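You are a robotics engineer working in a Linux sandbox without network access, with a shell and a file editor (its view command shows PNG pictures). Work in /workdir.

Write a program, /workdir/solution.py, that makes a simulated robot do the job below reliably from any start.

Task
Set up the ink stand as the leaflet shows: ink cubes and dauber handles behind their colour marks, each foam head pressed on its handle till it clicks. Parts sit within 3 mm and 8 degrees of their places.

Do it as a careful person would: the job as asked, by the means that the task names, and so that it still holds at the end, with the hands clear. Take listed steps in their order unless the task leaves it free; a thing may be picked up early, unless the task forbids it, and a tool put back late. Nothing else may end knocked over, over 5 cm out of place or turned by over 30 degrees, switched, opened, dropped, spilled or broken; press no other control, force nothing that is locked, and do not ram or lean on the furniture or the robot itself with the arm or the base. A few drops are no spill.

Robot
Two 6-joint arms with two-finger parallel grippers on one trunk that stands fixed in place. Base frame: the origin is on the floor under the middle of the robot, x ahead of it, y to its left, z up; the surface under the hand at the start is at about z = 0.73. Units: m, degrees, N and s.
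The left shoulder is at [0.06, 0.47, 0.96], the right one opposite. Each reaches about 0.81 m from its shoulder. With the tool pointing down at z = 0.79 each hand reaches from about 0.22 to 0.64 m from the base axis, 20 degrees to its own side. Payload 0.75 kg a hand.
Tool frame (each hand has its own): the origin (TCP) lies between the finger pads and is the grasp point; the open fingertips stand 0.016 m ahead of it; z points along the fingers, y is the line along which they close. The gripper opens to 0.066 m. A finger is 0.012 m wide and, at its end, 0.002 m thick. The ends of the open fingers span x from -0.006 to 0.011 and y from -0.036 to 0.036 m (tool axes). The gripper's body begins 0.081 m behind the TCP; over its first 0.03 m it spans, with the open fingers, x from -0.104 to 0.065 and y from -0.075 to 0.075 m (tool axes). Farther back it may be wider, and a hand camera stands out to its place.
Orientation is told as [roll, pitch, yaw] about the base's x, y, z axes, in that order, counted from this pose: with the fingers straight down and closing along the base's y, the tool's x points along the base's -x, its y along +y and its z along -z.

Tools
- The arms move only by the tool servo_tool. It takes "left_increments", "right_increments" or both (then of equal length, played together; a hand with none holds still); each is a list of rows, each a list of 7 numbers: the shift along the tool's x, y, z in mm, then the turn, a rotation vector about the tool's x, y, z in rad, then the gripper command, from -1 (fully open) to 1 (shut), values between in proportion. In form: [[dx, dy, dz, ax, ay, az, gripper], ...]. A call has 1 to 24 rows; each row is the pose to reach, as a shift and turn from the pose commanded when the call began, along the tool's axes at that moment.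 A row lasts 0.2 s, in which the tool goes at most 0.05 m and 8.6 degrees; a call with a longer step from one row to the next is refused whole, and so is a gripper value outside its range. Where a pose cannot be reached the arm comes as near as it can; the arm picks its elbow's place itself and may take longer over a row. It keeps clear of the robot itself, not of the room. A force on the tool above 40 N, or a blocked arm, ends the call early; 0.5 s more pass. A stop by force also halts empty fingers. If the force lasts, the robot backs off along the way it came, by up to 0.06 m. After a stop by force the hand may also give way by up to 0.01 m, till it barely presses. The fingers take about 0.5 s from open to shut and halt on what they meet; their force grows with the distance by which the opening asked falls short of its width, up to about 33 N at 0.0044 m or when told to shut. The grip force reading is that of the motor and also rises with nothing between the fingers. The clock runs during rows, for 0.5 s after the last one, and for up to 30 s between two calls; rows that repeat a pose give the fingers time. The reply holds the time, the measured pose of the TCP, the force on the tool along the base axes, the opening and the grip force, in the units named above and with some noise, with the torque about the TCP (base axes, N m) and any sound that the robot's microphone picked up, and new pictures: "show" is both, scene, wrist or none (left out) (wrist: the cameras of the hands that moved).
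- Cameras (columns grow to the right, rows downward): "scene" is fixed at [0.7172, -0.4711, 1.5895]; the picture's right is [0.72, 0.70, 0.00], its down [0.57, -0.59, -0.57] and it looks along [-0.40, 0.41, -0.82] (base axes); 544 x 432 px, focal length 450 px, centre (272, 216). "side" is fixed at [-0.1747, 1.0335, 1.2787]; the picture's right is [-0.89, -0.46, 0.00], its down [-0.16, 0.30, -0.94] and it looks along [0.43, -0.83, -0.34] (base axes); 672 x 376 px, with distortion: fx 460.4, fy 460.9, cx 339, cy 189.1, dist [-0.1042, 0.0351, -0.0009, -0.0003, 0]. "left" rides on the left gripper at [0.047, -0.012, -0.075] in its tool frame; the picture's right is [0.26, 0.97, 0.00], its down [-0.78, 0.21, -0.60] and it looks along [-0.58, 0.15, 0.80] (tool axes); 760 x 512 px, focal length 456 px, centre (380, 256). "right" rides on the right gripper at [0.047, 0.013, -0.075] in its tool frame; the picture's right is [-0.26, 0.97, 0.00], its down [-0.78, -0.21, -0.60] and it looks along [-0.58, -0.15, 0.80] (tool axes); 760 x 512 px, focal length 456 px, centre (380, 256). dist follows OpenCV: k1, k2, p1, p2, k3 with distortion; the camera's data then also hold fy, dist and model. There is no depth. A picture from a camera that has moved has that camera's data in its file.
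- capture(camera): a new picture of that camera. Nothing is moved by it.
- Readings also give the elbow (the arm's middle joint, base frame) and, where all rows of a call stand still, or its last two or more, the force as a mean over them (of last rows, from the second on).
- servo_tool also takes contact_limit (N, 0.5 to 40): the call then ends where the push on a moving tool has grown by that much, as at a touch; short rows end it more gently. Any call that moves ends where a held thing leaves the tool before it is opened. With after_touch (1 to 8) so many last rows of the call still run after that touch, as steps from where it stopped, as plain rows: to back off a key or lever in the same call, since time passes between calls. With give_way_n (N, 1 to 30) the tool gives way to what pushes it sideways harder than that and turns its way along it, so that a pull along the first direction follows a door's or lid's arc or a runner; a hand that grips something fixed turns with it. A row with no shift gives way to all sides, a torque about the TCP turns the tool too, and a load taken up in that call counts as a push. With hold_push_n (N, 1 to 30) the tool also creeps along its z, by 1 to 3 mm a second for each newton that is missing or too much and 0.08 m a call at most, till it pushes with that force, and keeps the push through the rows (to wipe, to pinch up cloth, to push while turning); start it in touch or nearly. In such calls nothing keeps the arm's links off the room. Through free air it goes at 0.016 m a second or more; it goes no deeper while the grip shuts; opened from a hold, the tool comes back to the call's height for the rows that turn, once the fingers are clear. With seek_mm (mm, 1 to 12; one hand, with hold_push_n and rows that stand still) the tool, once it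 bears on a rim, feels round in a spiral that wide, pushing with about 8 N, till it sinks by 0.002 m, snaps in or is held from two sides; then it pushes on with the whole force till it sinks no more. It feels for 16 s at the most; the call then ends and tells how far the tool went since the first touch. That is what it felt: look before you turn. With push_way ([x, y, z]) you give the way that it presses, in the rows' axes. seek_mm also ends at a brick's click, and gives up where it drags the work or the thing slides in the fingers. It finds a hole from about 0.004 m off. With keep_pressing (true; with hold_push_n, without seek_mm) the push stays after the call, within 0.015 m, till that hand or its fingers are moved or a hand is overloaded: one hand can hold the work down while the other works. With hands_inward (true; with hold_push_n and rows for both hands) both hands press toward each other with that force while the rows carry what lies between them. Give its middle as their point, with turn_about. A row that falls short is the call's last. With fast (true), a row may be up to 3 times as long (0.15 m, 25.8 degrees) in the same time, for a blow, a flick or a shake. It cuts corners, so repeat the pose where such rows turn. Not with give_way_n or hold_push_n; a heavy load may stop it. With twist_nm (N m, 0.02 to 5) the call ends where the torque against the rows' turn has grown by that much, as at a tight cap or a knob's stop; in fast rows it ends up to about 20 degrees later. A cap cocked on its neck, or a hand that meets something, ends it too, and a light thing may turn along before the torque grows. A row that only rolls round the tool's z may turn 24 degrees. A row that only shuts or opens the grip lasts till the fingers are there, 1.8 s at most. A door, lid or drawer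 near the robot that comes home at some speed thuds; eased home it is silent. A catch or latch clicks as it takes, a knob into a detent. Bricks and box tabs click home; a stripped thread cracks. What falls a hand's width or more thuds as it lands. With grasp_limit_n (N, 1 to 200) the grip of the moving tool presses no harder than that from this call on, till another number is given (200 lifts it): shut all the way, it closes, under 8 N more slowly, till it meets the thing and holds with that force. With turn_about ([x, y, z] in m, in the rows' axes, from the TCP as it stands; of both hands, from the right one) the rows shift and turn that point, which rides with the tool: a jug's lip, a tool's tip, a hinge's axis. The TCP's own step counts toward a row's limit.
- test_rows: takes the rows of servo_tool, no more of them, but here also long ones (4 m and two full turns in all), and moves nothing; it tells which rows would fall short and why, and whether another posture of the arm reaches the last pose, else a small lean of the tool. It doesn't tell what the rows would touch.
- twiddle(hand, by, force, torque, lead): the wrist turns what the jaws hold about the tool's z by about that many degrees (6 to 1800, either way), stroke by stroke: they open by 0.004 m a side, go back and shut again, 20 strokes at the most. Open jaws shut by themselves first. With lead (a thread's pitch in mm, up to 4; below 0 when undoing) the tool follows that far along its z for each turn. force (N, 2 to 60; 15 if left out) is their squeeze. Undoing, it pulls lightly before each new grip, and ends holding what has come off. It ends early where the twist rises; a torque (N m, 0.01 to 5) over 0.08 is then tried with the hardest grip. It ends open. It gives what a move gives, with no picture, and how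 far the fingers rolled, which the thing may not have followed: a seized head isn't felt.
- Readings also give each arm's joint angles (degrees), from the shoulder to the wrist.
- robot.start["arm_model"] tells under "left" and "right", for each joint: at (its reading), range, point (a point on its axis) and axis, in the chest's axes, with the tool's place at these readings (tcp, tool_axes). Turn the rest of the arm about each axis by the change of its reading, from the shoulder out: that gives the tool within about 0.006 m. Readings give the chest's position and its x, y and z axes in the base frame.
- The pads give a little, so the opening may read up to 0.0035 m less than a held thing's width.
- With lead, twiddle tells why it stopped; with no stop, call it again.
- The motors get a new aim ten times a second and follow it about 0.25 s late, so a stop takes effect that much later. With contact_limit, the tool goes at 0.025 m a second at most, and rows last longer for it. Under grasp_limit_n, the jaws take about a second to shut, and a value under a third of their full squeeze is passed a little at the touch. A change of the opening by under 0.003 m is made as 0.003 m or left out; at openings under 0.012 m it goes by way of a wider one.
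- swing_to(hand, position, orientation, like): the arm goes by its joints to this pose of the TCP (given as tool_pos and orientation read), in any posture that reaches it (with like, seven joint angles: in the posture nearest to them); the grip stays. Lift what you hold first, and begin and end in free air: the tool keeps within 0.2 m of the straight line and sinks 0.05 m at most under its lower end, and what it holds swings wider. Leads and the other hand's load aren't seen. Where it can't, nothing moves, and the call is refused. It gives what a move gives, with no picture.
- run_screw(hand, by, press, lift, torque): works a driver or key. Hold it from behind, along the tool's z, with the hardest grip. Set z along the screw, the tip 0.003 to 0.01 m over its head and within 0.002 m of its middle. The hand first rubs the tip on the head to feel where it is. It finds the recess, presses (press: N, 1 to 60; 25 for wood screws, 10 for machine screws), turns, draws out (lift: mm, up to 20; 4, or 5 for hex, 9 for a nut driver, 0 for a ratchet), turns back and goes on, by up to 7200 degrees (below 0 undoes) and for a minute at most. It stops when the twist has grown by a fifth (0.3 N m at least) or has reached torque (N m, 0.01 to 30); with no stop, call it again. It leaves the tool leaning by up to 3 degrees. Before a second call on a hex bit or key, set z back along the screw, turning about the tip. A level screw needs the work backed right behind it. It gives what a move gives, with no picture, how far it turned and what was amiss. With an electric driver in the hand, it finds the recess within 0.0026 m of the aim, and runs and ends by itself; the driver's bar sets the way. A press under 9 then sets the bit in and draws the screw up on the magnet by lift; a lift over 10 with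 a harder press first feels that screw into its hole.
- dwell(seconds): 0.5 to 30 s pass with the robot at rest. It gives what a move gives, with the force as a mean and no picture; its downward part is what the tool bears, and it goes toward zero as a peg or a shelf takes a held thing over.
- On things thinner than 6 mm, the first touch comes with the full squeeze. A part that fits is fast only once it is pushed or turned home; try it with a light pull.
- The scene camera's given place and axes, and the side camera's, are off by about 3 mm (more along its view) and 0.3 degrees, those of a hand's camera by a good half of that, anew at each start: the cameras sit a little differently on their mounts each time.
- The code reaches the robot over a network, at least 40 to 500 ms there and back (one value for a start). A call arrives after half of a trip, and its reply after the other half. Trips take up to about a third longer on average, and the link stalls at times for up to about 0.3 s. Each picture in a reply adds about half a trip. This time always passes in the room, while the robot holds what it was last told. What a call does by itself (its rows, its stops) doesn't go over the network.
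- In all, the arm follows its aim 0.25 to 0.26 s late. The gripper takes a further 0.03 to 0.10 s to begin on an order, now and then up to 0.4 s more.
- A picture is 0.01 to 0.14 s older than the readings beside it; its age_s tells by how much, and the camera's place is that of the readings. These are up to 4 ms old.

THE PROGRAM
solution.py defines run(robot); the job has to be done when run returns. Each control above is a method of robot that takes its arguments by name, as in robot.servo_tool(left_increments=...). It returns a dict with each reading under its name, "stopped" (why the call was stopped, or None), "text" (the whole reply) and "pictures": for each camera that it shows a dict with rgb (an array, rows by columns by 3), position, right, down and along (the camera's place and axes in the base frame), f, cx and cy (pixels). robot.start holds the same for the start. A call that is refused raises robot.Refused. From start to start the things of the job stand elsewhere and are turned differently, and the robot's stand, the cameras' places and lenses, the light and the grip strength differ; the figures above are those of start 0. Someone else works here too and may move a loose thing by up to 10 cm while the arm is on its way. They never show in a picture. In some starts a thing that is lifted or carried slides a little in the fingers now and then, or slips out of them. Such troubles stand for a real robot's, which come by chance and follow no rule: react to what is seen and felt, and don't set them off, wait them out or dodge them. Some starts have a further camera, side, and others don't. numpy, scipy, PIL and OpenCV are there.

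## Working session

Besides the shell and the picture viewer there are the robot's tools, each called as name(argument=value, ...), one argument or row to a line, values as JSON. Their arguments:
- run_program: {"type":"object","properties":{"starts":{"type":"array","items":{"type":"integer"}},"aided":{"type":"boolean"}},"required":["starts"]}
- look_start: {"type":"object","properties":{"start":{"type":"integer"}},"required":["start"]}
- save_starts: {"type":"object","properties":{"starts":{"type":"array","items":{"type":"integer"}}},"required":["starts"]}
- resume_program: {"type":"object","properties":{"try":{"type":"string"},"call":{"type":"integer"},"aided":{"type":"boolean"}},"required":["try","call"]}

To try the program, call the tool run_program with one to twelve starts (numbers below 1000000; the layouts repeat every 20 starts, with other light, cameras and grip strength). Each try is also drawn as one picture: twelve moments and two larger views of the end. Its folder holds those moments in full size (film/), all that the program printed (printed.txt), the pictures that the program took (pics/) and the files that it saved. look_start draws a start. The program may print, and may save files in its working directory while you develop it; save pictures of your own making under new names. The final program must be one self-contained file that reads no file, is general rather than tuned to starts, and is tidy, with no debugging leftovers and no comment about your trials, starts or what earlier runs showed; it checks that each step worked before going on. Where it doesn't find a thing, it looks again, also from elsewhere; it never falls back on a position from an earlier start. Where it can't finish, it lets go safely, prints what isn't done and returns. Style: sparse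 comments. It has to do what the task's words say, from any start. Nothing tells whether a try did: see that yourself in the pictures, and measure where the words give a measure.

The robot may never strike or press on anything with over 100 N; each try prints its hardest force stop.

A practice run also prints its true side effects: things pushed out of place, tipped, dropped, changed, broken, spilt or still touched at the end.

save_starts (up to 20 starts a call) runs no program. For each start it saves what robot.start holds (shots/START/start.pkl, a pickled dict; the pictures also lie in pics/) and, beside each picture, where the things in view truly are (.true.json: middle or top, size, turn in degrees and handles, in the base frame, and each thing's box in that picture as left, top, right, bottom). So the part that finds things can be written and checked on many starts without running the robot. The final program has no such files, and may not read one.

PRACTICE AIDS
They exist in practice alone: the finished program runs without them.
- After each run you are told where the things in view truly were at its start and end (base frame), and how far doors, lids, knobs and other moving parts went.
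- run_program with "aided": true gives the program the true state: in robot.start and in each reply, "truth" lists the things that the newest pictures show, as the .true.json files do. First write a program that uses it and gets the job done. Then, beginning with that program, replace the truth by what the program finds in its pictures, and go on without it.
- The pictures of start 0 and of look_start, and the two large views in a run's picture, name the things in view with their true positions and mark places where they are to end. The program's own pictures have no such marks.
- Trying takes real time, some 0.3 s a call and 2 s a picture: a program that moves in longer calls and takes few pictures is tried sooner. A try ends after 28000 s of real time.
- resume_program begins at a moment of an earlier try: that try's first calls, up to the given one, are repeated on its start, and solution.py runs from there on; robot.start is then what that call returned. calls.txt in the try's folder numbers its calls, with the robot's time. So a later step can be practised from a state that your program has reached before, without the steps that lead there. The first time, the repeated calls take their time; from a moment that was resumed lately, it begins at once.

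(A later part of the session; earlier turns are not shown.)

View /workdir/v/a.png

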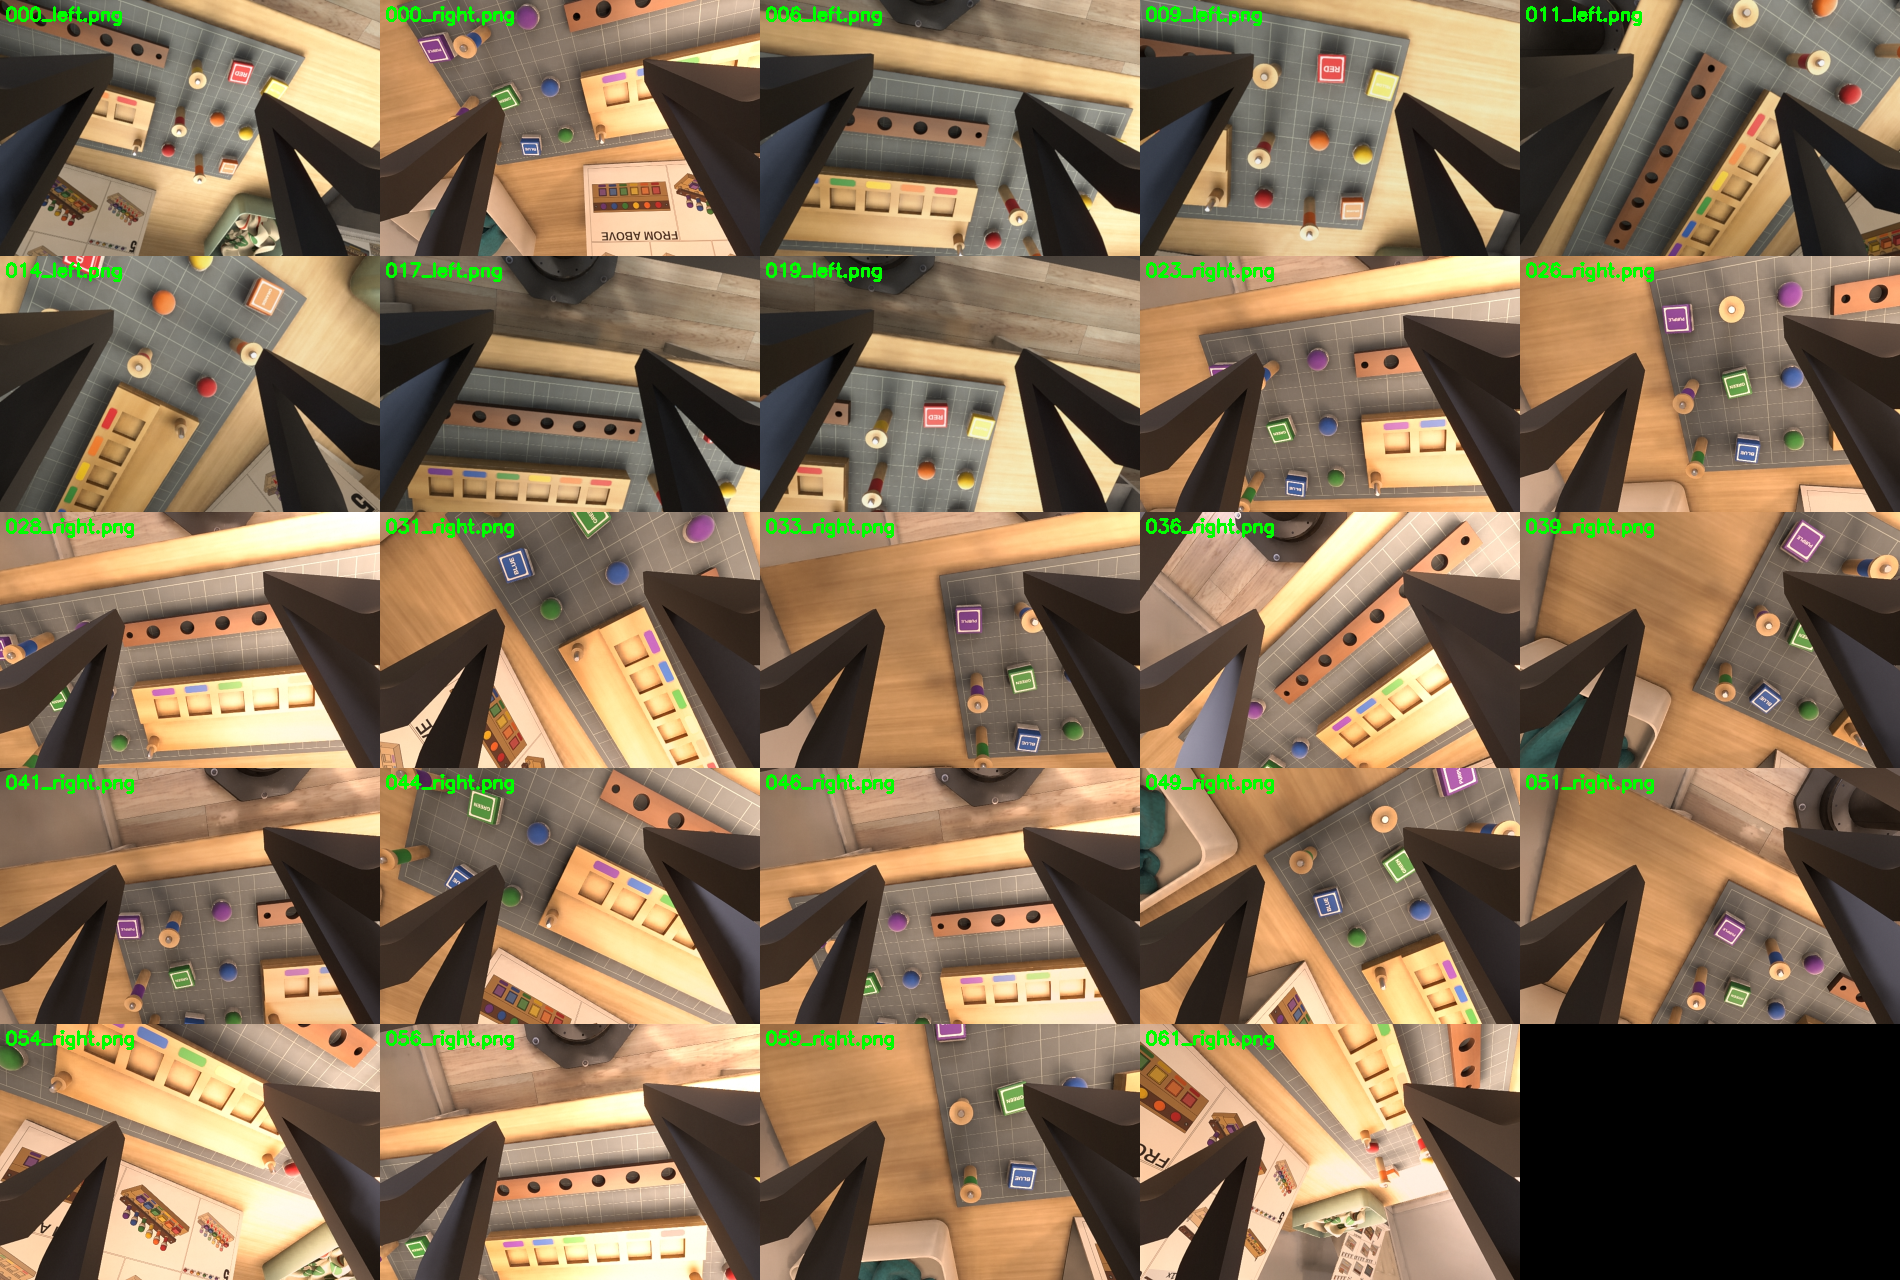

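save_starts(
  starts=[200000,200001,200002,200003,200004,200005,200006,200007,200008,200009,200010,200011,200012,200013,200014,200015,200016,200017,200018,100191],
)

```text
shots/200000: start.pkl, pics/000_scene.true.json, pics/000_right.true.json, pics/000_left.true.json, pics/000_side.true.json
shots/200001: start.pkl, pics/000_scene.true.json, pics/000_right.true.json, pics/000_left.true.json, pics/000_side.true.json
shots/200002: start.pkl, pics/000_scene.true.json, pics/000_right.true.json, pics/000_left.true.json, pics/000_side.true.json
shots/200003: start.pkl, pics/000_scene.true.json, pics/000_right.true.json, pics/000_left.true.json, pics/000_side.true.json
shots/200004: start.pkl, pics/000_scene.true.json, pics/000_right.true.json, pics/000_left.true.json, pics/000_side.true.json
shots/200005: start.pkl, pics/000_scene.true.json, pics/000_right.true.json, pics/000_left.true.json, pics/000_side.true.json
shots/200006: start.pkl, pics/000_scene.true.json, pics/000_right.true.json, pics/000_left.true.json, pics/000_side.true.json
shots/200007: start.pkl, pics/000_scene.true.json, pics/000_right.true.json, pics/000_left.true.json, pics/000_side.true.json
shots/200008: start.pkl, pics/000_scene.true.json, pics/000_right.true.json, pics/000_left.true.json, pics/000_side.true.json
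shots/200009: start.pkl, pics/000_scene.true.json, pics/000_right.true.json, pics/000_left.true.json, pics/000_side.true.json
shots/200010: start.pkl, pics/000_scene.true.json, pics/000_right.true.json, pics/000_left.true.json, pics/000_side.true.json
shots/200011: start.pkl, pics/000_scene.true.json, pics/000_right.true.json, pics/000_left.true.json, pics/000_side.true.json
shots/200012: start.pkl, pics/000_scene.true.json, pics/000_right.true.json, pics/000_left.true.json, pics/000_side.true.json
shots/200013: start.pkl, pics/000_scene.true.json, pics/000_right.true.json, pics/000_left.true.json, pics/000_side.true.json
shots/200014: start.pkl, pics/000_scene.true.json, pics/000_right.true.json, pics/000_left.true.json, pics/000_side.true.json
shots/200015: start.pkl, pics/000_scene.true.json, pics/000_right.true.json, pics/000_left.true.json, pics/000_side.true.json
shots/200016: start.pkl, pics/000_scene.true.json, pics/000_right.true.json, pics/000_left.true.json, pics/000_side.true.json
shots/200017: start.pkl, pics/000_scene.true.json, pics/000_right.true.json, pics/000_left.true.json, pics/000_side.true.json
shots/200018: start.pkl, pics/000_scene.true.json, pics/000_right.true.json, pics/000_left.true.json, pics/000_side.true.json
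shots/100191: start.pkl, pics/000_scene.true.json, pics/000_right.true.json, pics/000_left.true.json, pics/000_side.true.json
```

```bash
cd /workdir && python - <<'E'
import cv2,numpy as np
for f,pts in (('026_right',[(330,200),(420,300),(500,350),(560,60)]),('028_right',[(300,190),(500,170),(400,300)]),('009_left',[(300,220),(420,330)])):
    im=cv2.medianBlur(cv2.imread(f'runs/028_start100191/pics/{f}.png'),9)[:,:,::-1].astype(float)
    print(f,[(im[v,u].astype(int).tolist(),round(im[v,u,0]/im[v,u,2],2)) for u,v in pts])
E
```

```text
026_right [([109, 97, 86], np.float64(1.27)), ([119, 104, 90], np.float64(1.32)), ([132, 116, 101], np.float64(1.31)), ([175, 134, 146], np.float64(1.2))]
028_right [([138, 122, 108], np.float64(1.28)), ([144, 126, 113], np.float64(1.27)), ([123, 108, 94], np.float64(1.31))]
009_left [([124, 123, 114], np.float64(1.09)), ([131, 130, 122], np.float64(1.07))]
```

save_starts(
  starts=[200020,200021,200022,200023,200024,200025,200026,200027,200028,200029,200030,200031,200032,200033,200034,200035,200036,200037,200038,200039],
)

```text
shots/200020: start.pkl, pics/000_scene.true.json, pics/000_right.true.json, pics/000_left.true.json, pics/000_side.true.json
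shots/200021: start.pkl, pics/000_scene.true.json, pics/000_right.true.json, pics/000_left.true.json, pics/000_side.true.json
shots/200022: start.pkl, pics/000_scene.true.json, pics/000_right.true.json, pics/000_left.true.json, pics/000_side.true.json
shots/200023: start.pkl, pics/000_scene.true.json, pics/000_right.true.json, pics/000_left.true.json, pics/000_side.true.json
shots/200024: start.pkl, pics/000_scene.true.json, pics/000_right.true.json, pics/000_left.true.json, pics/000_side.true.json
shots/200025: start.pkl, pics/000_scene.true.json, pics/000_right.true.json, pics/000_left.true.json, pics/000_side.true.json
shots/200026: start.pkl, pics/000_scene.true.json, pics/000_right.true.json, pics/000_left.true.json, pics/000_side.true.json
shots/200027: start.pkl, pics/000_scene.true.json, pics/000_right.true.json, pics/000_left.true.json, pics/000_side.true.json
shots/200028: start.pkl, pics/000_scene.true.json, pics/000_right.true.json, pics/000_left.true.json, pics/000_side.true.json
shots/200029: start.pkl, pics/000_scene.true.json, pics/000_right.true.json, pics/000_left.true.json, pics/000_side.true.json
shots/200030: start.pkl, pics/000_scene.true.json, pics/000_right.true.json, pics/000_left.true.json, pics/000_side.true.json
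shots/200031: start.pkl, pics/000_scene.true.json, pics/000_right.true.json, pics/000_left.true.json, pics/000_side.true.json
shots/200032: start.pkl, pics/000_scene.true.json, pics/000_right.true.json, pics/000_left.true.json, pics/000_side.true.json
shots/200033: start.pkl, pics/000_scene.true.json, pics/000_right.true.json, pics/000_left.true.json, pics/000_side.true.json
shots/200034: start.pkl, pics/000_scene.true.json, pics/000_right.true.json, pics/000_left.true.json, pics/000_side.true.json
shots/200035: start.pkl, pics/000_scene.true.json, pics/000_right.true.json, pics/000_left.true.json, pics/000_side.true.json
shots/200036: start.pkl, pics/000_scene.true.json, pics/000_right.true.json, pics/000_left.true.json, pics/000_side.true.json
shots/200037: start.pkl, pics/000_scene.true.json, pics/000_right.true.json, pics/000_left.true.json, pics/000_side.true.json
shots/200038: start.pkl, pics/000_scene.true.json, pics/000_right.true.json, pics/000_left.true.json, pics/000_side.true.json
shots/200039: start.pkl, pics/000_scene.true.json, pics/000_right.true.json, pics/000_left.true.json, pics/000_side.true.json
```

save_starts(
  starts=[200040,200041,200042,200043,200044,200045,200046,200047,200048,200049,200050,200051,200052,200053,200054,200055,200056,200057,200058,200059],
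)

```text
shots/200040: start.pkl, pics/000_scene.true.json, pics/000_right.true.json, pics/000_left.true.json, pics/000_side.true.json
shots/200041: start.pkl, pics/000_scene.true.json, pics/000_right.true.json, pics/000_left.true.json, pics/000_side.true.json
shots/200042: start.pkl, pics/000_scene.true.json, pics/000_right.true.json, pics/000_left.true.json, pics/000_side.true.json
shots/200043: start.pkl, pics/000_scene.true.json, pics/000_right.true.json, pics/000_left.true.json, pics/000_side.true.json
shots/200044: start.pkl, pics/000_scene.true.json, pics/000_right.true.json, pics/000_left.true.json, pics/000_side.true.json
shots/200045: start.pkl, pics/000_scene.true.json, pics/000_right.true.json, pics/000_left.true.json, pics/000_side.true.json
shots/200046: start.pkl, pics/000_scene.true.json, pics/000_right.true.json, pics/000_left.true.json, pics/000_side.true.json
shots/200047: start.pkl, pics/000_scene.true.json, pics/000_right.true.json, pics/000_left.true.json, pics/000_side.true.json
shots/200048: start.pkl, pics/000_scene.true.json, pics/000_right.true.json, pics/000_left.true.json, pics/000_side.true.json
shots/200049: start.pkl, pics/000_scene.true.json, pics/000_right.true.json, pics/000_left.true.json, pics/000_side.true.json
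shots/200050: start.pkl, pics/000_scene.true.json, pics/000_right.true.json, pics/000_left.true.json, pics/000_side.true.json
shots/200051: start.pkl, pics/000_scene.true.json, pics/000_right.true.json, pics/000_left.true.json, pics/000_side.true.json
shots/200052: start.pkl, pics/000_scene.true.json, pics/000_right.true.json, pics/000_left.true.json, pics/000_side.true.json
shots/200053: start.pkl, pics/000_scene.true.json, pics/000_right.true.json, pics/000_left.true.json, pics/000_side.true.json
shots/200054: start.pkl, pics/000_scene.true.json, pics/000_right.true.json, pics/000_left.true.json, pics/000_side.true.json
shots/200055: start.pkl, pics/000_scene.true.json, pics/000_right.true.json, pics/000_left.true.json, pics/000_side.true.json
shots/200056: start.pkl, pics/000_scene.true.json, pics/000_right.true.json, pics/000_left.true.json, pics/000_side.true.json
shots/200057: start.pkl, pics/000_scene.true.json, pics/000_right.true.json, pics/000_left.true.json, pics/000_side.true.json
shots/200058: start.pkl, pics/000_scene.true.json, pics/000_right.true.json, pics/000_left.true.json, pics/000_side.true.json
shots/200059: start.pkl, pics/000_scene.true.json, pics/000_right.true.json, pics/000_left.true.json, pics/000_side.true.json
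```

save_starts(
  starts=[200060,200061,200062,200063,200064,200065,200066,200067,200068,200069,200070,200071,200072,200073,200074,200075,200076,200077,200078,200079],
)

```text
shots/200060: start.pkl, pics/000_scene.true.json, pics/000_right.true.json, pics/000_left.true.json, pics/000_side.true.json
shots/200061: start.pkl, pics/000_scene.true.json, pics/000_right.true.json, pics/000_left.true.json, pics/000_side.true.json
shots/200062: start.pkl, pics/000_scene.true.json, pics/000_right.true.json, pics/000_left.true.json, pics/000_side.true.json
shots/200063: start.pkl, pics/000_scene.true.json, pics/000_right.true.json, pics/000_left.true.json, pics/000_side.true.json
shots/200064: start.pkl, pics/000_scene.true.json, pics/000_right.true.json, pics/000_left.true.json, pics/000_side.true.json
shots/200065: start.pkl, pics/000_scene.true.json, pics/000_right.true.json, pics/000_left.true.json, pics/000_side.true.json
shots/200066: start.pkl, pics/000_scene.true.json, pics/000_right.true.json, pics/000_left.true.json, pics/000_side.true.json
shots/200067: start.pkl, pics/000_scene.true.json, pics/000_right.true.json, pics/000_left.true.json, pics/000_side.true.json
shots/200068: start.pkl, pics/000_scene.true.json, pics/000_right.true.json, pics/000_left.true.json, pics/000_side.true.json
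shots/200069: start.pkl, pics/000_scene.true.json, pics/000_right.true.json, pics/000_left.true.json, pics/000_side.true.json
shots/200070: start.pkl, pics/000_scene.true.json, pics/000_right.true.json, pics/000_left.true.json, pics/000_side.true.json
shots/200071: start.pkl, pics/000_scene.true.json, pics/000_right.true.json, pics/000_left.true.json, pics/000_side.true.json
shots/200072: start.pkl, pics/000_scene.true.json, pics/000_right.true.json, pics/000_left.true.json, pics/000_side.true.json
shots/200073: start.pkl, pics/000_scene.true.json, pics/000_right.true.json, pics/000_left.true.json, pics/000_side.true.json
shots/200074: start.pkl, pics/000_scene.true.json, pics/000_right.true.json, pics/000_left.true.json, pics/000_side.true.json
shots/200075: start.pkl, pics/000_scene.true.json, pics/000_right.true.json, pics/000_left.true.json, pics/000_side.true.json
shots/200076: start.pkl, pics/000_scene.true.json, pics/000_right.true.json, pics/000_left.true.json, pics/000_side.true.json
shots/200077: start.pkl, pics/000_scene.true.json, pics/000_right.true.json, pics/000_left.true.json, pics/000_side.true.json
shots/200078: start.pkl, pics/000_scene.true.json, pics/000_right.true.json, pics/000_left.true.json, pics/000_side.true.json
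shots/200079: start.pkl, pics/000_scene.true.json, pics/000_right.true.json, pics/000_left.true.json, pics/000_side.true.json
```

save_starts(
  starts=[200080,200081,200082,200083,200084,200085,200086,200087,200088,200089,200090,200091,200092,200093,200094,200095,200096,200097,200098,200099],
)

```text
shots/200080: start.pkl, pics/000_scene.true.json, pics/000_right.true.json, pics/000_left.true.json, pics/000_side.true.json
shots/200081: start.pkl, pics/000_scene.true.json, pics/000_right.true.json, pics/000_left.true.json, pics/000_side.true.json
shots/200082: start.pkl, pics/000_scene.true.json, pics/000_right.true.json, pics/000_left.true.json, pics/000_side.true.json
shots/200083: start.pkl, pics/000_scene.true.json, pics/000_right.true.json, pics/000_left.true.json, pics/000_side.true.json
shots/200084: start.pkl, pics/000_scene.true.json, pics/000_right.true.json, pics/000_left.true.json, pics/000_side.true.json
shots/200085: start.pkl, pics/000_scene.true.json, pics/000_right.true.json, pics/000_left.true.json, pics/000_side.true.json
shots/200086: start.pkl, pics/000_scene.true.json, pics/000_right.true.json, pics/000_left.true.json, pics/000_side.true.json
shots/200087: start.pkl, pics/000_scene.true.json, pics/000_right.true.json, pics/000_left.true.json, pics/000_side.true.json
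shots/200088: start.pkl, pics/000_scene.true.json, pics/000_right.true.json, pics/000_left.true.json, pics/000_side.true.json
shots/200089: start.pkl, pics/000_scene.true.json, pics/000_right.true.json, pics/000_left.true.json, pics/000_side.true.json
shots/200090: start.pkl, pics/000_scene.true.json, pics/000_right.true.json, pics/000_left.true.json, pics/000_side.true.json
shots/200091: start.pkl, pics/000_scene.true.json, pics/000_right.true.json, pics/000_left.true.json, pics/000_side.true.json
shots/200092: start.pkl, pics/000_scene.true.json, pics/000_right.true.json, pics/000_left.true.json, pics/000_side.true.json
shots/200093: start.pkl, pics/000_scene.true.json, pics/000_right.true.json, pics/000_left.true.json, pics/000_side.true.json
shots/200094: start.pkl, pics/000_scene.true.json, pics/000_right.true.json, pics/000_left.true.json, pics/000_side.true.json
shots/200095: start.pkl, pics/000_scene.true.json, pics/000_right.true.json, pics/000_left.true.json, pics/000_side.true.json
shots/200096: start.pkl, pics/000_scene.true.json, pics/000_right.true.json, pics/000_left.true.json, pics/000_side.true.json
shots/200097: start.pkl, pics/000_scene.true.json, pics/000_right.true.json, pics/000_left.true.json, pics/000_side.true.json
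shots/200098: start.pkl, pics/000_scene.true.json, pics/000_right.true.json, pics/000_left.true.json, pics/000_side.true.json
shots/200099: start.pkl, pics/000_scene.true.json, pics/000_right.true.json, pics/000_left.true.json, pics/000_side.true.json
```

```bash
cd /workdir && cat src/a_core.py
```

```text
"""Sets up the ink stand in the leaflet's order: rail, handles, foam heads, ink cubes.

The hand cameras are calibrated on the mat's grid. Things are found by fitting their edges to the
pictures, and each is looked at again before it is taken, in the fingers, and in its place.
"""
import collections
import contextlib
import copy
import functools
import itertools
import re
from dataclasses import dataclass

import cv2
import numpy as np
from numpy.linalg import inv, norm
from scipy import ndimage
from scipy.optimize import linear_sum_assignment
from scipy.spatial.transform import Rotation

DEG, MM = np.pi / 180, 0.001
EX, EY, EZ = np.eye(3)
DOWN = np.diag([-1.0, 1.0, -1.0])
JOINTS = [0, 1, 3, 4, 5, 6]
GRID = 0.02
MAT_Z = 0.739
OPPONENT = np.array([[0.33, 0.34, 0.33], [1.2, -1.2, 0], [0.6, 0.6, -1.2]], 'f4')


# ---------------------------------------------------------------- geometry

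def rot(w):
    return cv2.Rodrigues(np.asarray(w, float))[0]


def log(R):
    return Rotation.from_matrix(R).as_rotvec()


def unit(v):
    return v / np.maximum(norm(v, axis=-1, keepdims=True), 1e-12)


def pose(p=(0, 0, 0), R=np.eye(3)):
    T = np.eye(4)
    T[:3, :3], T[:3, 3] = R, p
    return T


def flat_pose(x, y, z=0.0, yaw=0.0):
    return pose((x, y, z), rot(EZ * yaw))


def apply(T, P):
    return np.asarray(P) @ T[:3, :3].T + T[:3, 3]


def shifted(T, d):
    return pose(T[:3, 3] + d, T[:3, :3])


def nudged(T, x):
    return pose(T[:3, 3] + x[:3], rot(x[3:]) @ T[:3, :3])


def diff(A, B):
    return np.r_[A[:3, 3] - B[:3, 3], log(A[:3, :3] @ B[:3, :3].T)]


def yaw_of(T):
    return np.arctan2(T[1, 0], T[0, 0])


def wrap(a, period=2 * np.pi):
    return (a + period / 2) % period - period / 2


def angle(a, b):
    return np.arccos(np.clip(unit(a) @ unit(b), -1, 1))


def turn_onto(a, b):
    return rot(unit(np.cross(a, b) + 1e-10 * EX) * angle(a, b))


def robust(e, scale):
    return 1 / (1 + (e / scale) ** 2) ** 2


class Chain:
    def __init__(self, start, side):
        model = start['arm_model'][side]
        chest = np.array([0, 0, start['chest position'][2]])
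        self.at = np.radians(model['at'])[JOINTS]
        self.limits = np.radians(model['range'])[JOINTS]
        self.points = np.array(model['point'])[JOINTS] + chest
        self.axes = unit(np.array(model['axis'])[JOINTS])
        axes = Rotation.from_matrix(np.array(model['tool_axes']).T).as_matrix()
        self.tool = pose(np.array(model['tcp']) + chest, axes)
        self.shoulder = self.points[1]
        self.hand_length = norm(self.tool[:3, 3] - self.points[4])

    def frames(self, q):
        R, t, axes, points = np.eye(3), np.zeros(3), np.empty((6, 3)), np.empty((6, 3))
        for i in range(6):
            axes[i], points[i] = R @ self.axes[i], R @ self.points[i] + t
            R = R @ rot(self.axes[i] * (q[i] - self.at[i]))
            t = points[i] - R @ self.points[i]
        return pose(t, R) @ self.tool, axes, points

    def fk(self, q):
        return self.frames(q)[0]

    def jacobian(self, q):
        T, axes, points = self.frames(q)
        return T, np.vstack([np.cross(axes, T[:3, 3] - points).T, axes.T])

    def ik(self, T, q):
        q = np.array(q, float)
        for _ in range(50):
            now, J = self.jacobian(q)
            e = diff(T, now)
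            if np.abs(e).max() < 2e-6:
                return q
            step = np.linalg.solve(J.T @ J + 1e-6 * np.eye(6), J.T @ e)
            q += step * min(1, 0.35 / np.abs(step).max())
        return None


# ---------------------------------------------------------------- pictures

def camera_pose(pic):
    axes = np.array([pic['right'], pic['down'], pic['along']]).T
    return pose(pic['position'], Rotation.from_matrix(axes).as_matrix())


class View:
    """A picture with the pose T of its camera in the mat's frame (z = 0 on the mat)."""

    def __init__(self, pic, T):
        self.rgb, self.T = np.ascontiguousarray(pic['rgb']), T
        self.f, self.centre = pic['f'], np.array([pic['cx'], pic['cy']]) - 0.5
        self.image = cv2.GaussianBlur(self.rgb.astype('f4') @ OPPONENT.T, (0, 0), 0.8)
        self.hidden, self.chroma = np.zeros(self.rgb.shape[:2], bool), None

    @property
    def eye(self):
        return self.T[:3, 3]

    def at(self, T):
        other = copy.copy(self)
        other.T = T
        return other

    def local_rays(self, uv):
        return np.c_[(np.atleast_2d(uv) - self.centre) / self.f, np.ones(len(np.atleast_2d(uv)))]

    def project(self, P):
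        C = (np.asarray(P) - self.eye) @ self.T[:3, :3]
        return C[..., :2] / np.maximum(C[..., 2:], 1e-3) * self.f + self.centre

    def on_plane(self, uv, z):
        d = self.local_rays(uv) @ self.T[:3, :3].T
        return self.eye + d * (z - self.eye[2]) / np.minimum(d[:, 2:], -1e-3)

    def sample(self, uv, image=None):
        image = self.image if image is None else image
        uv = np.asarray(uv, 'f4')
        flat = uv.reshape(-1, 1, 2) if uv.ndim < 3 else uv
        out = cv2.remap(image, flat, None, cv2.INTER_LINEAR, borderMode=cv2.BORDER_REPLICATE)
        return out.reshape(uv.shape[:-1] + image.shape[2:])

    def sees(self, uv, margin=4):
        h, w = self.hidden.shape
        u, v = uv[..., 0], uv[..., 1]
        inside = (u > margin) & (u < w - 1 - margin) & (v > margin) & (v < h - 1 - margin)
        return inside & ~self.hidden[np.clip(v + 0.5, 0, h - 1).astype(int),
                                     np.clip(u + 0.5, 0, w - 1).astype(int)]


def grid_ridges(view):
    """Points and normals of the thin bright lines on the grey mat."""
    G = cv2.GaussianBlur(np.log(view.rgb.astype('f4').mean(2) + 10), (0, 0), 1.2)
    gx, gy = (cv2.Sobel(G, cv2.CV_32F, *o) / 8 for o in ((1, 0), (0, 1)))
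    xx, xy, yy = (cv2.Sobel(G, cv2.CV_32F, *o) / 4 for o in ((2, 0), (1, 1), (0, 2)))
    low = (xx + yy) / 2 - np.hypot((xx - yy) / 2, xy)
    w = np.maximum(-low, 0) * (xx + yy < 0)
    th = np.arctan2(cv2.GaussianBlur(-2 * xy * w, (0, 0), 2.5),
                    cv2.GaussianBlur((yy - xx) * w, (0, 0), 2.5)) / 2
    nx, ny = np.cos(th), np.sin(th)
    bend = xx * nx * nx + 2 * xy * nx * ny + yy * ny * ny
    t = -(gx * nx + gy * ny) / np.minimum(bend, -1e-6)
    r, g, b = cv2.split(cv2.medianBlur(view.rgb, 7).astype('f4'))
    grey = (r < 1.3 * b) & (r > 0.62 * b) & (np.abs(2 * g / (r + b + 1) - 1) < 0.12) & (g > 35) & (g < 225)
    ok = cv2.erode((grey & ~view.hidden).astype('u1'), np.ones((5, 5), 'u1'), borderValue=0) > 0
    ok &= (bend < -0.005) & (bend < 0.8 * low) & (np.abs(t * nx) < 0.55) & (np.abs(t * ny) < 0.55)
    v, u = np.nonzero(ok)
    n = np.c_[nx[ok], ny[ok]]
    uv = np.c_[u, v] + t[ok][:, None] * n
    if len(uv) == 0:
        return uv, n
    keep = np.linspace(0, len(uv) - 1, min(len(uv), 30000)).astype(int)
    uv, n = uv[keep], n[keep]
    before, at, after = (view.sample(uv + k * n, G) for k in (-4, 0, 4))
    lo, hi = at - np.maximum(before, after), at - np.minimum(before, after)
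    keep = (lo > 0.018) & (lo > 0.4 * hi)
    return uv[keep], n[keep]


def line_planes(view, uv, n):
    return unit(np.cross(view.local_rays(uv), np.c_[-n[:, 1], n[:, 0], np.zeros(len(n))]))


def refine_on_grid(view, uv, n, T, prior, info, scales):
    """Camera pose that puts the ridge points on grid lines: (pose, information, share, count)."""
    rays, planes = view.local_rays(uv), line_planes(view, uv, n)
    M = planes @ T[:3, :3].T
    across = (np.abs(M[:, 1]) >= np.abs(M[:, 0])).astype(int)
    keep = (np.abs(M[:, :2]).min(1) < 0.09) & ((rays @ T[2, :3]) < -0.3)
    rays, across = rays[keep], across[keep]
    if len(rays) < 60:
        return None
    i, E = np.arange(len(rays)), np.eye(3)[across]
    for scale in scales:
        d = rays @ T[:3, :3].T
        s = (d[:, :2] / -d[:, 2:])[i, across]
        slope = (E + s[:, None] * EZ) / -d[:, 2:]
        pixel = T[2, 3] * norm((slope @ T[:3, :3])[:, :2], axis=1) / view.f
        e = wrap(T[:2, 3][across] + T[2, 3] * s, GRID) / pixel
        J = np.c_[E + s[:, None] * EZ, T[2, 3] * np.cross(d, slope)] / pixel[:, None]
        Jw = J * robust(e, scale)[:, None] * 0.5
        T = nudged(T, np.linalg.solve(Jw.T @ J + info, info @ diff(prior, T) - Jw.T @ e))
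    return T, Jw.T @ J, np.mean(np.abs(e) < 1), np.sum(np.abs(e) < 1)


def search_grid(view, uv, n, T):
    """Lock onto the grid from a pose that may be off by several degrees."""
    if len(uv) < 400:
        return None
    planes, R = line_planes(view, uv, n), T[:3, :3]
    line = np.cross(planes @ R.T, EZ)
    R = rot(-EZ * np.angle(np.exp(4j * np.arctan2(line[:, 1], line[:, 0])).sum()) / 4) @ R
    for scale in (0.15, 0.1, 0.07, 0.05, 0.035, 0.035, 0.025, 0.025):
        M = planes @ R.T
        E = np.eye(3)[(np.abs(M[:, 1]) < np.abs(M[:, 0])).astype(int)]
        e, J = (M * E).sum(1), np.cross(M, E)
        Jw = J * robust(e, scale)[:, None]
        R = rot(-np.linalg.solve(Jw.T @ J + 0.1 * np.eye(3), Jw.T @ e)) @ R
    keep = np.nonzero((np.abs(e) < 0.08) & (view.local_rays(uv) @ R[2] < -0.3))[0]
    if len(keep) < 300:
        return None
    keep = keep[np.linspace(0, len(keep) - 1, 700).astype(int)]
    rays, across = view.local_rays(uv[keep]), E[keep, 0].astype(int)
    heights = T[2, 3] + np.arange(-0.024, 0.025, 0.002)
    best = (0, None)
    for a in np.arange(-3, 3.1, 0.5) * DEG:
        for b in np.arange(-3, 3.1, 0.5) * DEG:
            Q = rot((a, b, 0)) @ R
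            d = rays @ Q.T
            s = (d[:, :2] / -d[:, 2:])[np.arange(len(d)), across]
            sums = np.exp(2j * np.pi / GRID * heights[:, None] * s) @ np.eye(2)[across]
            k = np.abs(sums).sum(1).argmax()
            if np.abs(sums[k]).sum() > best[0]:
                xy = T[:2, 3] + wrap(-np.angle(sums[k]) / (2 * np.pi) * GRID - T[:2, 3], GRID)
                best = np.abs(sums[k]).sum(), pose((*xy, heights[k]), Q)
    return refine_on_grid(view, uv, n, best[1], best[1], np.eye(6), (3, 2, 1.5, 1, 0.7, 0.5, 0.5))


class Calibration:
    """True tool and camera poses in the mat's frame from the joint readings.

    x: joint offsets (6), shift and turn of the arm's foot (6), of the camera's mount (6)."""
    PRIOR = np.r_[np.array([0.01, 0.7, 0.7, 4, 2.5, 4]) * DEG, 0.05, 0.05, 0.008, 0.3 * DEG, 0.3 * DEG,
                  10 * DEG, [0.002] * 3, [0.2 * DEG] * 3]
    PLAY = np.diag(np.r_[[0.0007] * 3, [0.17 * DEG] * 3] ** 2)

    def __init__(self, chain, mount):
        self.chain, self.nominal_mount = chain, mount
        self.x, self.P = np.zeros(18), np.diag(self.PRIOR ** 2)
        self.count = 0

    def foot(self, x=None):
        x = self.x if x is None else x
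        return pose(x[6:9] + self.chain.shoulder - EZ * MAT_Z, rot(x[9:12])) @ pose(-self.chain.shoulder)

    def mount(self, x=None):
        return nudged(self.nominal_mount, (self.x if x is None else x)[12:])

    def tool(self, q, x=None):
        x = self.x if x is None else x
        return self.foot(x) @ self.chain.fk(q + x[:6])

    def joints(self, T, near):
        q = self.chain.ik(inv(self.foot()) @ T, near + self.x[:6])
        return None if q is None else q - self.x[:6]

    def camera(self, q, x=None):
        x = self.x if x is None else x
        T = self.tool(q, x) @ self.mount(x)
        return T, np.array([diff(self.tool(q, y) @ self.mount(y), T) for y in x + 1e-5 * np.eye(18)]).T / 1e-5

    def learn(self, q, seen, info):
        x, noise = self.x, self.PLAY + inv(info + np.eye(6))
        for _ in range(3 if self.count < 6 else 1):
            T, H = self.camera(q, x)
            K = self.P @ H.T @ inv(H @ self.P @ H.T + noise)
            x = self.x + K @ (diff(seen, T) + H @ (x - self.x))
        self.x, self.P = x, self.P - K @ H @ self.P
        self.count += 1

    def locate(self, view, q, learn=True):
        """Set the view's pose from the readings and the mat's grid."""
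        T, H = self.camera(q)
        info = inv(H @ self.P @ H.T + self.PLAY)
        view.T, view.reckoned, view.locked, view.firm = T, T, False, False
        uv, n = grid_ridges(view)
        fit = None
        if self.count >= 2 and len(uv):
            fit = refine_on_grid(view, uv, n, T, T, info, (8, 6, 4, 3, 2, 1.5, 1, 0.7, 0.5, 0.5))
        if (fit is None or fit[2] < 0.8) and self.count < 8:
            fit = search_grid(view, uv, n, T)
        if fit is None or fit[2] < (0.7 if fit[3] > 600 else 0.76) or fit[3] < 150:
            return
        options = [shifted(fit[0], (i * GRID, j * GRID, 0)) for i in (-1, 0, 1) for j in (-1, 0, 1)]
        misfits = [diff(o, T) @ info @ diff(o, T) for o in options]
        if min(misfits) < (150 if fit[3] > 600 else 20):
            view.T, view.locked = options[np.argmin(misfits)], True
            view.firm = fit[3] > 600 and min(misfits) < 60
            if learn and view.firm:
                self.learn(q, view.T, fit[1])
```

```bash
cd /workdir && cat src/c_find.py && cat dev/lib.py && ls runs/028_start100191 runs/028_start100191/pics | head -80
```

```text
# ---------------------------------------------------------------- finding things

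HUES = np.array([26, 52, 78, 147, 247, 318]) * DEG
HUE_SPREADS = np.array([11, 10, 11, 22, 22, 20]) * DEG
VIVID = np.array([0.35, 0.72, 0.6, 0.2, 0.25, 0.25])


def chroma(view):
    """Hue and saturation of each pixel as a complex number, with the mat as grey."""
    if view.chroma is None:
        r, g, b = cv2.split(np.log(cv2.GaussianBlur(view.rgb.astype('f4'), (0, 0), 1.0) + 8))
        c = (r - g) + 1j * ((r + g) / 2 - b)
        grey = c[(np.abs(c) < 0.22) & (g > 4.3) & (g < 5.3) & ~view.hidden]
        view.chroma = c - (np.median(grey.real) + 1j * np.median(grey.imag) if len(grey) > 3000 else 0)
    return view.chroma


def nearest_colour(c):
    return np.abs(wrap(np.angle(c)[..., None] - HUES.astype('f4'))).argmin(-1)


def hue_misfit(c, colour):
    return (wrap(np.angle(c) - HUES[colour]) / HUE_SPREADS[colour]) ** 2


def patches(view, mask, least):
    mask = cv2.morphologyEx((mask & ~view.hidden).astype('u1'), cv2.MORPH_OPEN, np.ones((3, 3), 'u1'))
    count, labels, stats, middles = cv2.connectedComponentsWithStats(mask)
    return [(stats[k, 4], middles[k], labels, k) for k in range(1, count) if stats[k, 4] >= least]


def colour_spots(view):
    """(area, colour, pixel) of each vivid patch."""
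    c = chroma(view)
    colour = nearest_colour(c)
    vivid = np.abs(c) > VIVID[colour]
    return [(area, k, uv) for k in range(6) for area, uv, *_ in patches(view, vivid & (colour == k), 40)]


def paint(thing, views, things):
    """Median chroma of the thing's painted faces, if they are in plain sight."""
    W, seen, sound = apply(thing.T, thing.shape.paint), [np.zeros(0)], [np.zeros(0, bool)]
    steps = STEPS[:10, None]
    for view in views:
        plain = (thing.distance(W + steps[..., None] * unit(view.eye - W), 0.01) > 0.27 * steps - MM).all(0)
        u, v = np.round(view.project(W[plain & in_sight(view, W, things)])).astype(int).T
        seen.append(chroma(view)[v, u])
        sound.append(view.rgb[v, u].max(-1) < 250)
    seen, sound = np.concatenate(seen), np.concatenate(sound)
    seen = seen[sound] if sound.sum() >= 8 else seen
    return np.median(seen.real) + 1j * np.median(seen.imag) if len(seen) >= 6 else None


def facing(views, point, margin=-20):
    return [view for view in views if view.sees(view.project(point), margin)]


def find_base(views, riders=()):
    """Two colour marks at the right distance give a guess, which the edges must bear out."""
    guesses = []
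    for view in views:
        marks = [(k, view.on_plane(uv, DECK * MM)[0]) for _, k, uv in colour_spots(view)]
        for (i, a), (j, b) in itertools.permutations(marks, 2):
            if i < j and abs(norm(b - a) - (SLOTS[j] - SLOTS[i]) * MM) < 0.003:
                T = flat_pose(*a[:2], 0, np.arctan2(*(b - a)[1::-1])) @ pose((-SLOTS[i] * MM, -MARK_Y * MM, 0))
                guesses.append(T)
    votes = [sum(norm(diff(T, other) * (1, 1, 1, 0, 0, 0.1)) < 0.008 for other in guesses) for T in guesses]
    for k in np.argsort(votes)[::-1][:12]:
        base, others = Thing(BASE, guesses[k]), [Thing(t.shape, guesses[k] @ t.T) for t in riders]
        search(base, views, others, square(0.005, 0.00125), np.arange(-3, 3.1, 0.75) * DEG, 1.5)
        quality, count = fit(base, views, others)
        if quality > 0.58 and count > 250:
            return base
    return None


def find_rail(views, things):
    best = 0.62, None
    strips = []
    for view in views:
        c = chroma(view)
        brown = (np.abs(np.angle(c) - 50 * DEG) < 9 * DEG) & (np.abs(np.abs(c) - 0.55) < 0.3)
        strips += [(area, view, labels, k) for area, _, labels, k in patches(view, brown, 1500)]
    for _, view, labels, k in sorted(strips, key=lambda s: -s[0])[:10]:
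        P = view.on_plane(np.argwhere(labels == k)[::7, ::-1], RAIL_HEIGHT * MM)
        (x, y), (a, b), turn = cv2.minAreaRect(P[:, :2].astype('f4'))
        if not (0.02 < min(a, b) < 0.05 and 0.06 < max(a, b) < 0.36):
            continue
        rail = Thing(RAIL, flat_pose(x, y, 0, (turn + 90 * (b > a)) * DEG))
        search(rail, [view], things, square(0.008, 0.002)[:, :2] @ [rail.T[:3, 1], 3 * rail.T[:3, 0]],
               np.arange(-3, 3.1, 1) * DEG, 2.5)
        search(rail, views, things, np.arange(-0.15, 0.15, 0.001)[:, None] * rail.T[:3, 0], width=2)
        search(rail, views, things, square(0.004, 0.001), np.arange(-2, 2.1, 0.5) * DEG)
        quality, count = fit(rail, views, things)
        if count > 200 and quality > best[0]:
            best = quality, rail
    return best[1]


TELLING = {HANDLE: COLLAR * MM, HEAD: 0.011, CUBE: 0.023}  # height of the edges that show best from above


def edge_map(views, cells):
    """The views' edges, cast on a level grid, as complex numbers with twice the angle of their normal."""
    total, weight = np.zeros(cells.shape[:2], 'c8'), np.full(cells.shape[:2], 0.3, 'f4')
    for view in views:
        coarse = np.argwhere(view.sees(view.project(cells[::8, ::8]))) * 8
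        if len(coarse):
            part = tuple(slice(max(a - 8, 0), b + 8) for a, b in zip(coarse.min(0), coarse.max(0)))
            uv = view.project(cells[part])
            seen, image = view.sees(uv), view.sample(uv)
            s = ((cv2.Sobel(image, cv2.CV_32F, 0, 1) + 1j * cv2.Sobel(image, cv2.CV_32F, 1, 0)) ** 2).sum(-1)
            total[part] += seen * s / (np.abs(s) + 70 ** 2)
            weight[part] += seen
    return total / weight


def likely_poses(shape, views, area, things, count):
    height, yaws, maps = TELLING[shape], np.arange(0, max(shape.period, 1e-6), 6 * DEG), []
    cells = np.stack(np.meshgrid(*(np.arange(a, b, MM) for a, b in area), [height], indexing='ij'), -1)[:, :, 0]
    edges, (P, D) = edge_map(views, cells), shape.outline(EZ)
    top = np.abs(P[:, 2] - height) < (0.006 if shape.period else 0.0025)
    for yaw in yaws:
        turn, kernel = rot(EZ * yaw)[:2].T, np.zeros((91, 91), 'c8')
        taps, along = np.round(P[top] @ turn / MM + 45).astype(int), D[top] @ turn @ (1, 1j)
        np.add.at(kernel, tuple(taps.T), -along ** 2 / top.sum())
        maps.append(cv2.filter2D(edges.real, -1, kernel.real) + cv2.filter2D(edges.imag, -1, kernel.imag))
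    score = np.max(maps, 0)
    peaks = np.argwhere((score == ndimage.maximum_filter(score, 13)) & (score > 0.08))
    for thing in things:
        peaks = peaks[thing.distance(cells[tuple(peaks.T)] * (1, 1, 0) + EZ * 0.008, 0.007) > 0.006]
    return [flat_pose(*cells[i, j, :2], 0, yaws[np.argmax([m[i, j] for m in maps])])
            for i, j in sorted(peaks, key=lambda p: -score[tuple(p)])[:count]]


def rate(part, views, things):
    views = facing(views, part.middle)
    quality, count = fit(part, views, things)
    part.paint = paint(part, views, [t for t in things if t is not part])
    vivid = 0.8 if part.paint is None else min(1, 0.4 + abs(part.paint) / 0.4)
    part.score = quality * vivid * min(1, 0.5 + count / 120)
    return part.score


def overlap(a, b):
    return any(p.distance(apply(q.T, q.shape.centres), 0.02).min() < 0.008 for p, q in ((a, b), (b, a)))


def find_parts(views, things, shapes, area, count):
    """Parts that stand on the mat in the area besides the known things, the surest first."""
    tries = [Thing(shape, T) for shape in shapes for T in likely_poses(shape, views, area, things, count)]
    found = []
    for part in sorted(tries, key=lambda part: -rate(part, views, things)):
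        if part.score > 0.4 and not any(overlap(part, other) for other in things + found):
            if rate(part, views, things + found) > 0.5:
                found.append(part)
    return found
import pickle,sys,time,glob,json
for _f in sorted(glob.glob('/workdir/src/*.py')): exec(compile(open(_f).read(),_f,'exec'))
np.set_printoptions(precision=3, suppress=True, linewidth=200)
def draw(view,things,scale=1,im=None,crop=None):
    im=cv2.resize(view.rgb[:,:,::-1],None,fx=scale,fy=scale,interpolation=cv2.INTER_CUBIC)
    cs,_=cv2.findContours(cv2.resize(view.hidden.astype('u1'),None,fx=scale,fy=scale,interpolation=0),cv2.RETR_LIST,cv2.CHAIN_APPROX_NONE)
    cv2.drawContours(im,cs,-1,(255,0,255),1)
    for t in things:
        P,D=visible_edges(t,view,things)
        for u in view.project(apply(t.T,P)):
            cv2.circle(im,tuple(((u+0.5)*scale*16-8).astype(int)),int(16*max(0.7,scale/3)),(255,255,0) if t.shape is not BASE else (255,0,0),-1,cv2.LINE_AA,4)
    if crop is not None:
        c=((view.project(crop[0])+0.5)*scale).astype(int); r=int(crop[1]*scale)
        im=cv2.copyMakeBorder(im,2*r,2*r,2*r,2*r,0); c=np.clip(c,-r,[760*scale+r,512*scale+r]).astype(int)
        im=im[c[1]+r:c[1]+3*r,c[0]+r:c[0]+3*r]
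    return im
def sheet(ims,n,name='v/a.png'):
    ims=list(ims); h=max(i.shape[0] for i in ims); w=max(i.shape[1] for i in ims)
    ims=[cv2.copyMakeBorder(i,0,h-i.shape[0],0,w-i.shape[1],0) for i in ims]
    while len(ims)%n: ims.append(np.zeros_like(ims[0]))
    cv2.imwrite('/workdir/'+name,np.vstack([np.hstack(ims[k:k+n]) for k in range(0,len(ims),n)]))
SHAPES={s.name:s for s in (BASE,RAIL,HANDLE,HEAD,CUBE)}
def trace(*a): pass
def show(*a): pass
def mm(x): return np.round(np.asarray(x)*1e3,1)
def deg(x): return np.round(np.asarray(x)/DEG,1)
def shot(run,k):
    d=pickle.load(open(glob.glob(f'/workdir/runs/{run}*')[0]+f'/o{k:04d}.pkl','rb'))
    v=View(dict(rgb=cv2.imdecode(d['png'],1),f=d['f'],cx=d['centre'][0]+.5,cy=d['centre'][1]+.5),d['T'])
    v.hidden=np.unpackbits(d['hidden']).reshape(v.hidden.shape)>0; v.q,v.side,v.locked=d['q'],d['side'],True
    things=[]
    for n,T,c,s in d['things']: t=Thing(SHAPES[n],T,c); t.seated=s; things.append(t)
    return v,things
def moves(path):
    f=open(path,'rb'); out=[]
    while True:
        try: out.append(pickle.load(f))
        except EOFError: return out
def state(run,k=None):
    d=glob.glob(f'/workdir/runs/{run}*')[0]
    ks=sorted(int(f.split('state')[-1][:-4]) for f in glob.glob(d+'/state*.pkl'))
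    k=ks[0] if k is None else max(x for x in ks if x<=k)
    class U(pickle.Unpickler):
        def persistent_load(self,key):
            kind,n=key.split(':')
            return SHAPES[n] if kind=='shape' else None if kind=='robot' else globals()[n]
    job=U(open(f"{d}/state{k}.pkl","rb")).load(); job.scene.hands=job.hands; job.scene.caution=1.0; return job
runs/028_start100191:
calls.txt
film
film.png
moves.pkl
pics
printed.txt
solution.py
trace.txt

runs/028_start100191/pics:
000_left.json
000_left.png
000_right.json
000_right.png
000_scene.json
000_scene.png
000_side.json
000_side.png
006_left.json
006_left.png
009_left.json
009_left.png
011_left.json
011_left.png
014_left.json
014_left.png
017_left.json
017_left.png
019_left.json
019_left.png
023_right.json
023_right.png
026_right.json
026_right.png
028_right.json
028_right.png
031_right.json
031_right.png
033_right.json
033_right.png
036_right.json
036_right.png
039_right.json
039_right.png
041_right.json
041_right.png
044_right.json
044_right.png
046_right.json
046_right.png
049_right.json
049_right.png
051_right.json
051_right.png
054_right.json
054_right.png
056_right.json
056_right.png
059_right.json
059_right.png
061_right.json
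061_right.png
```

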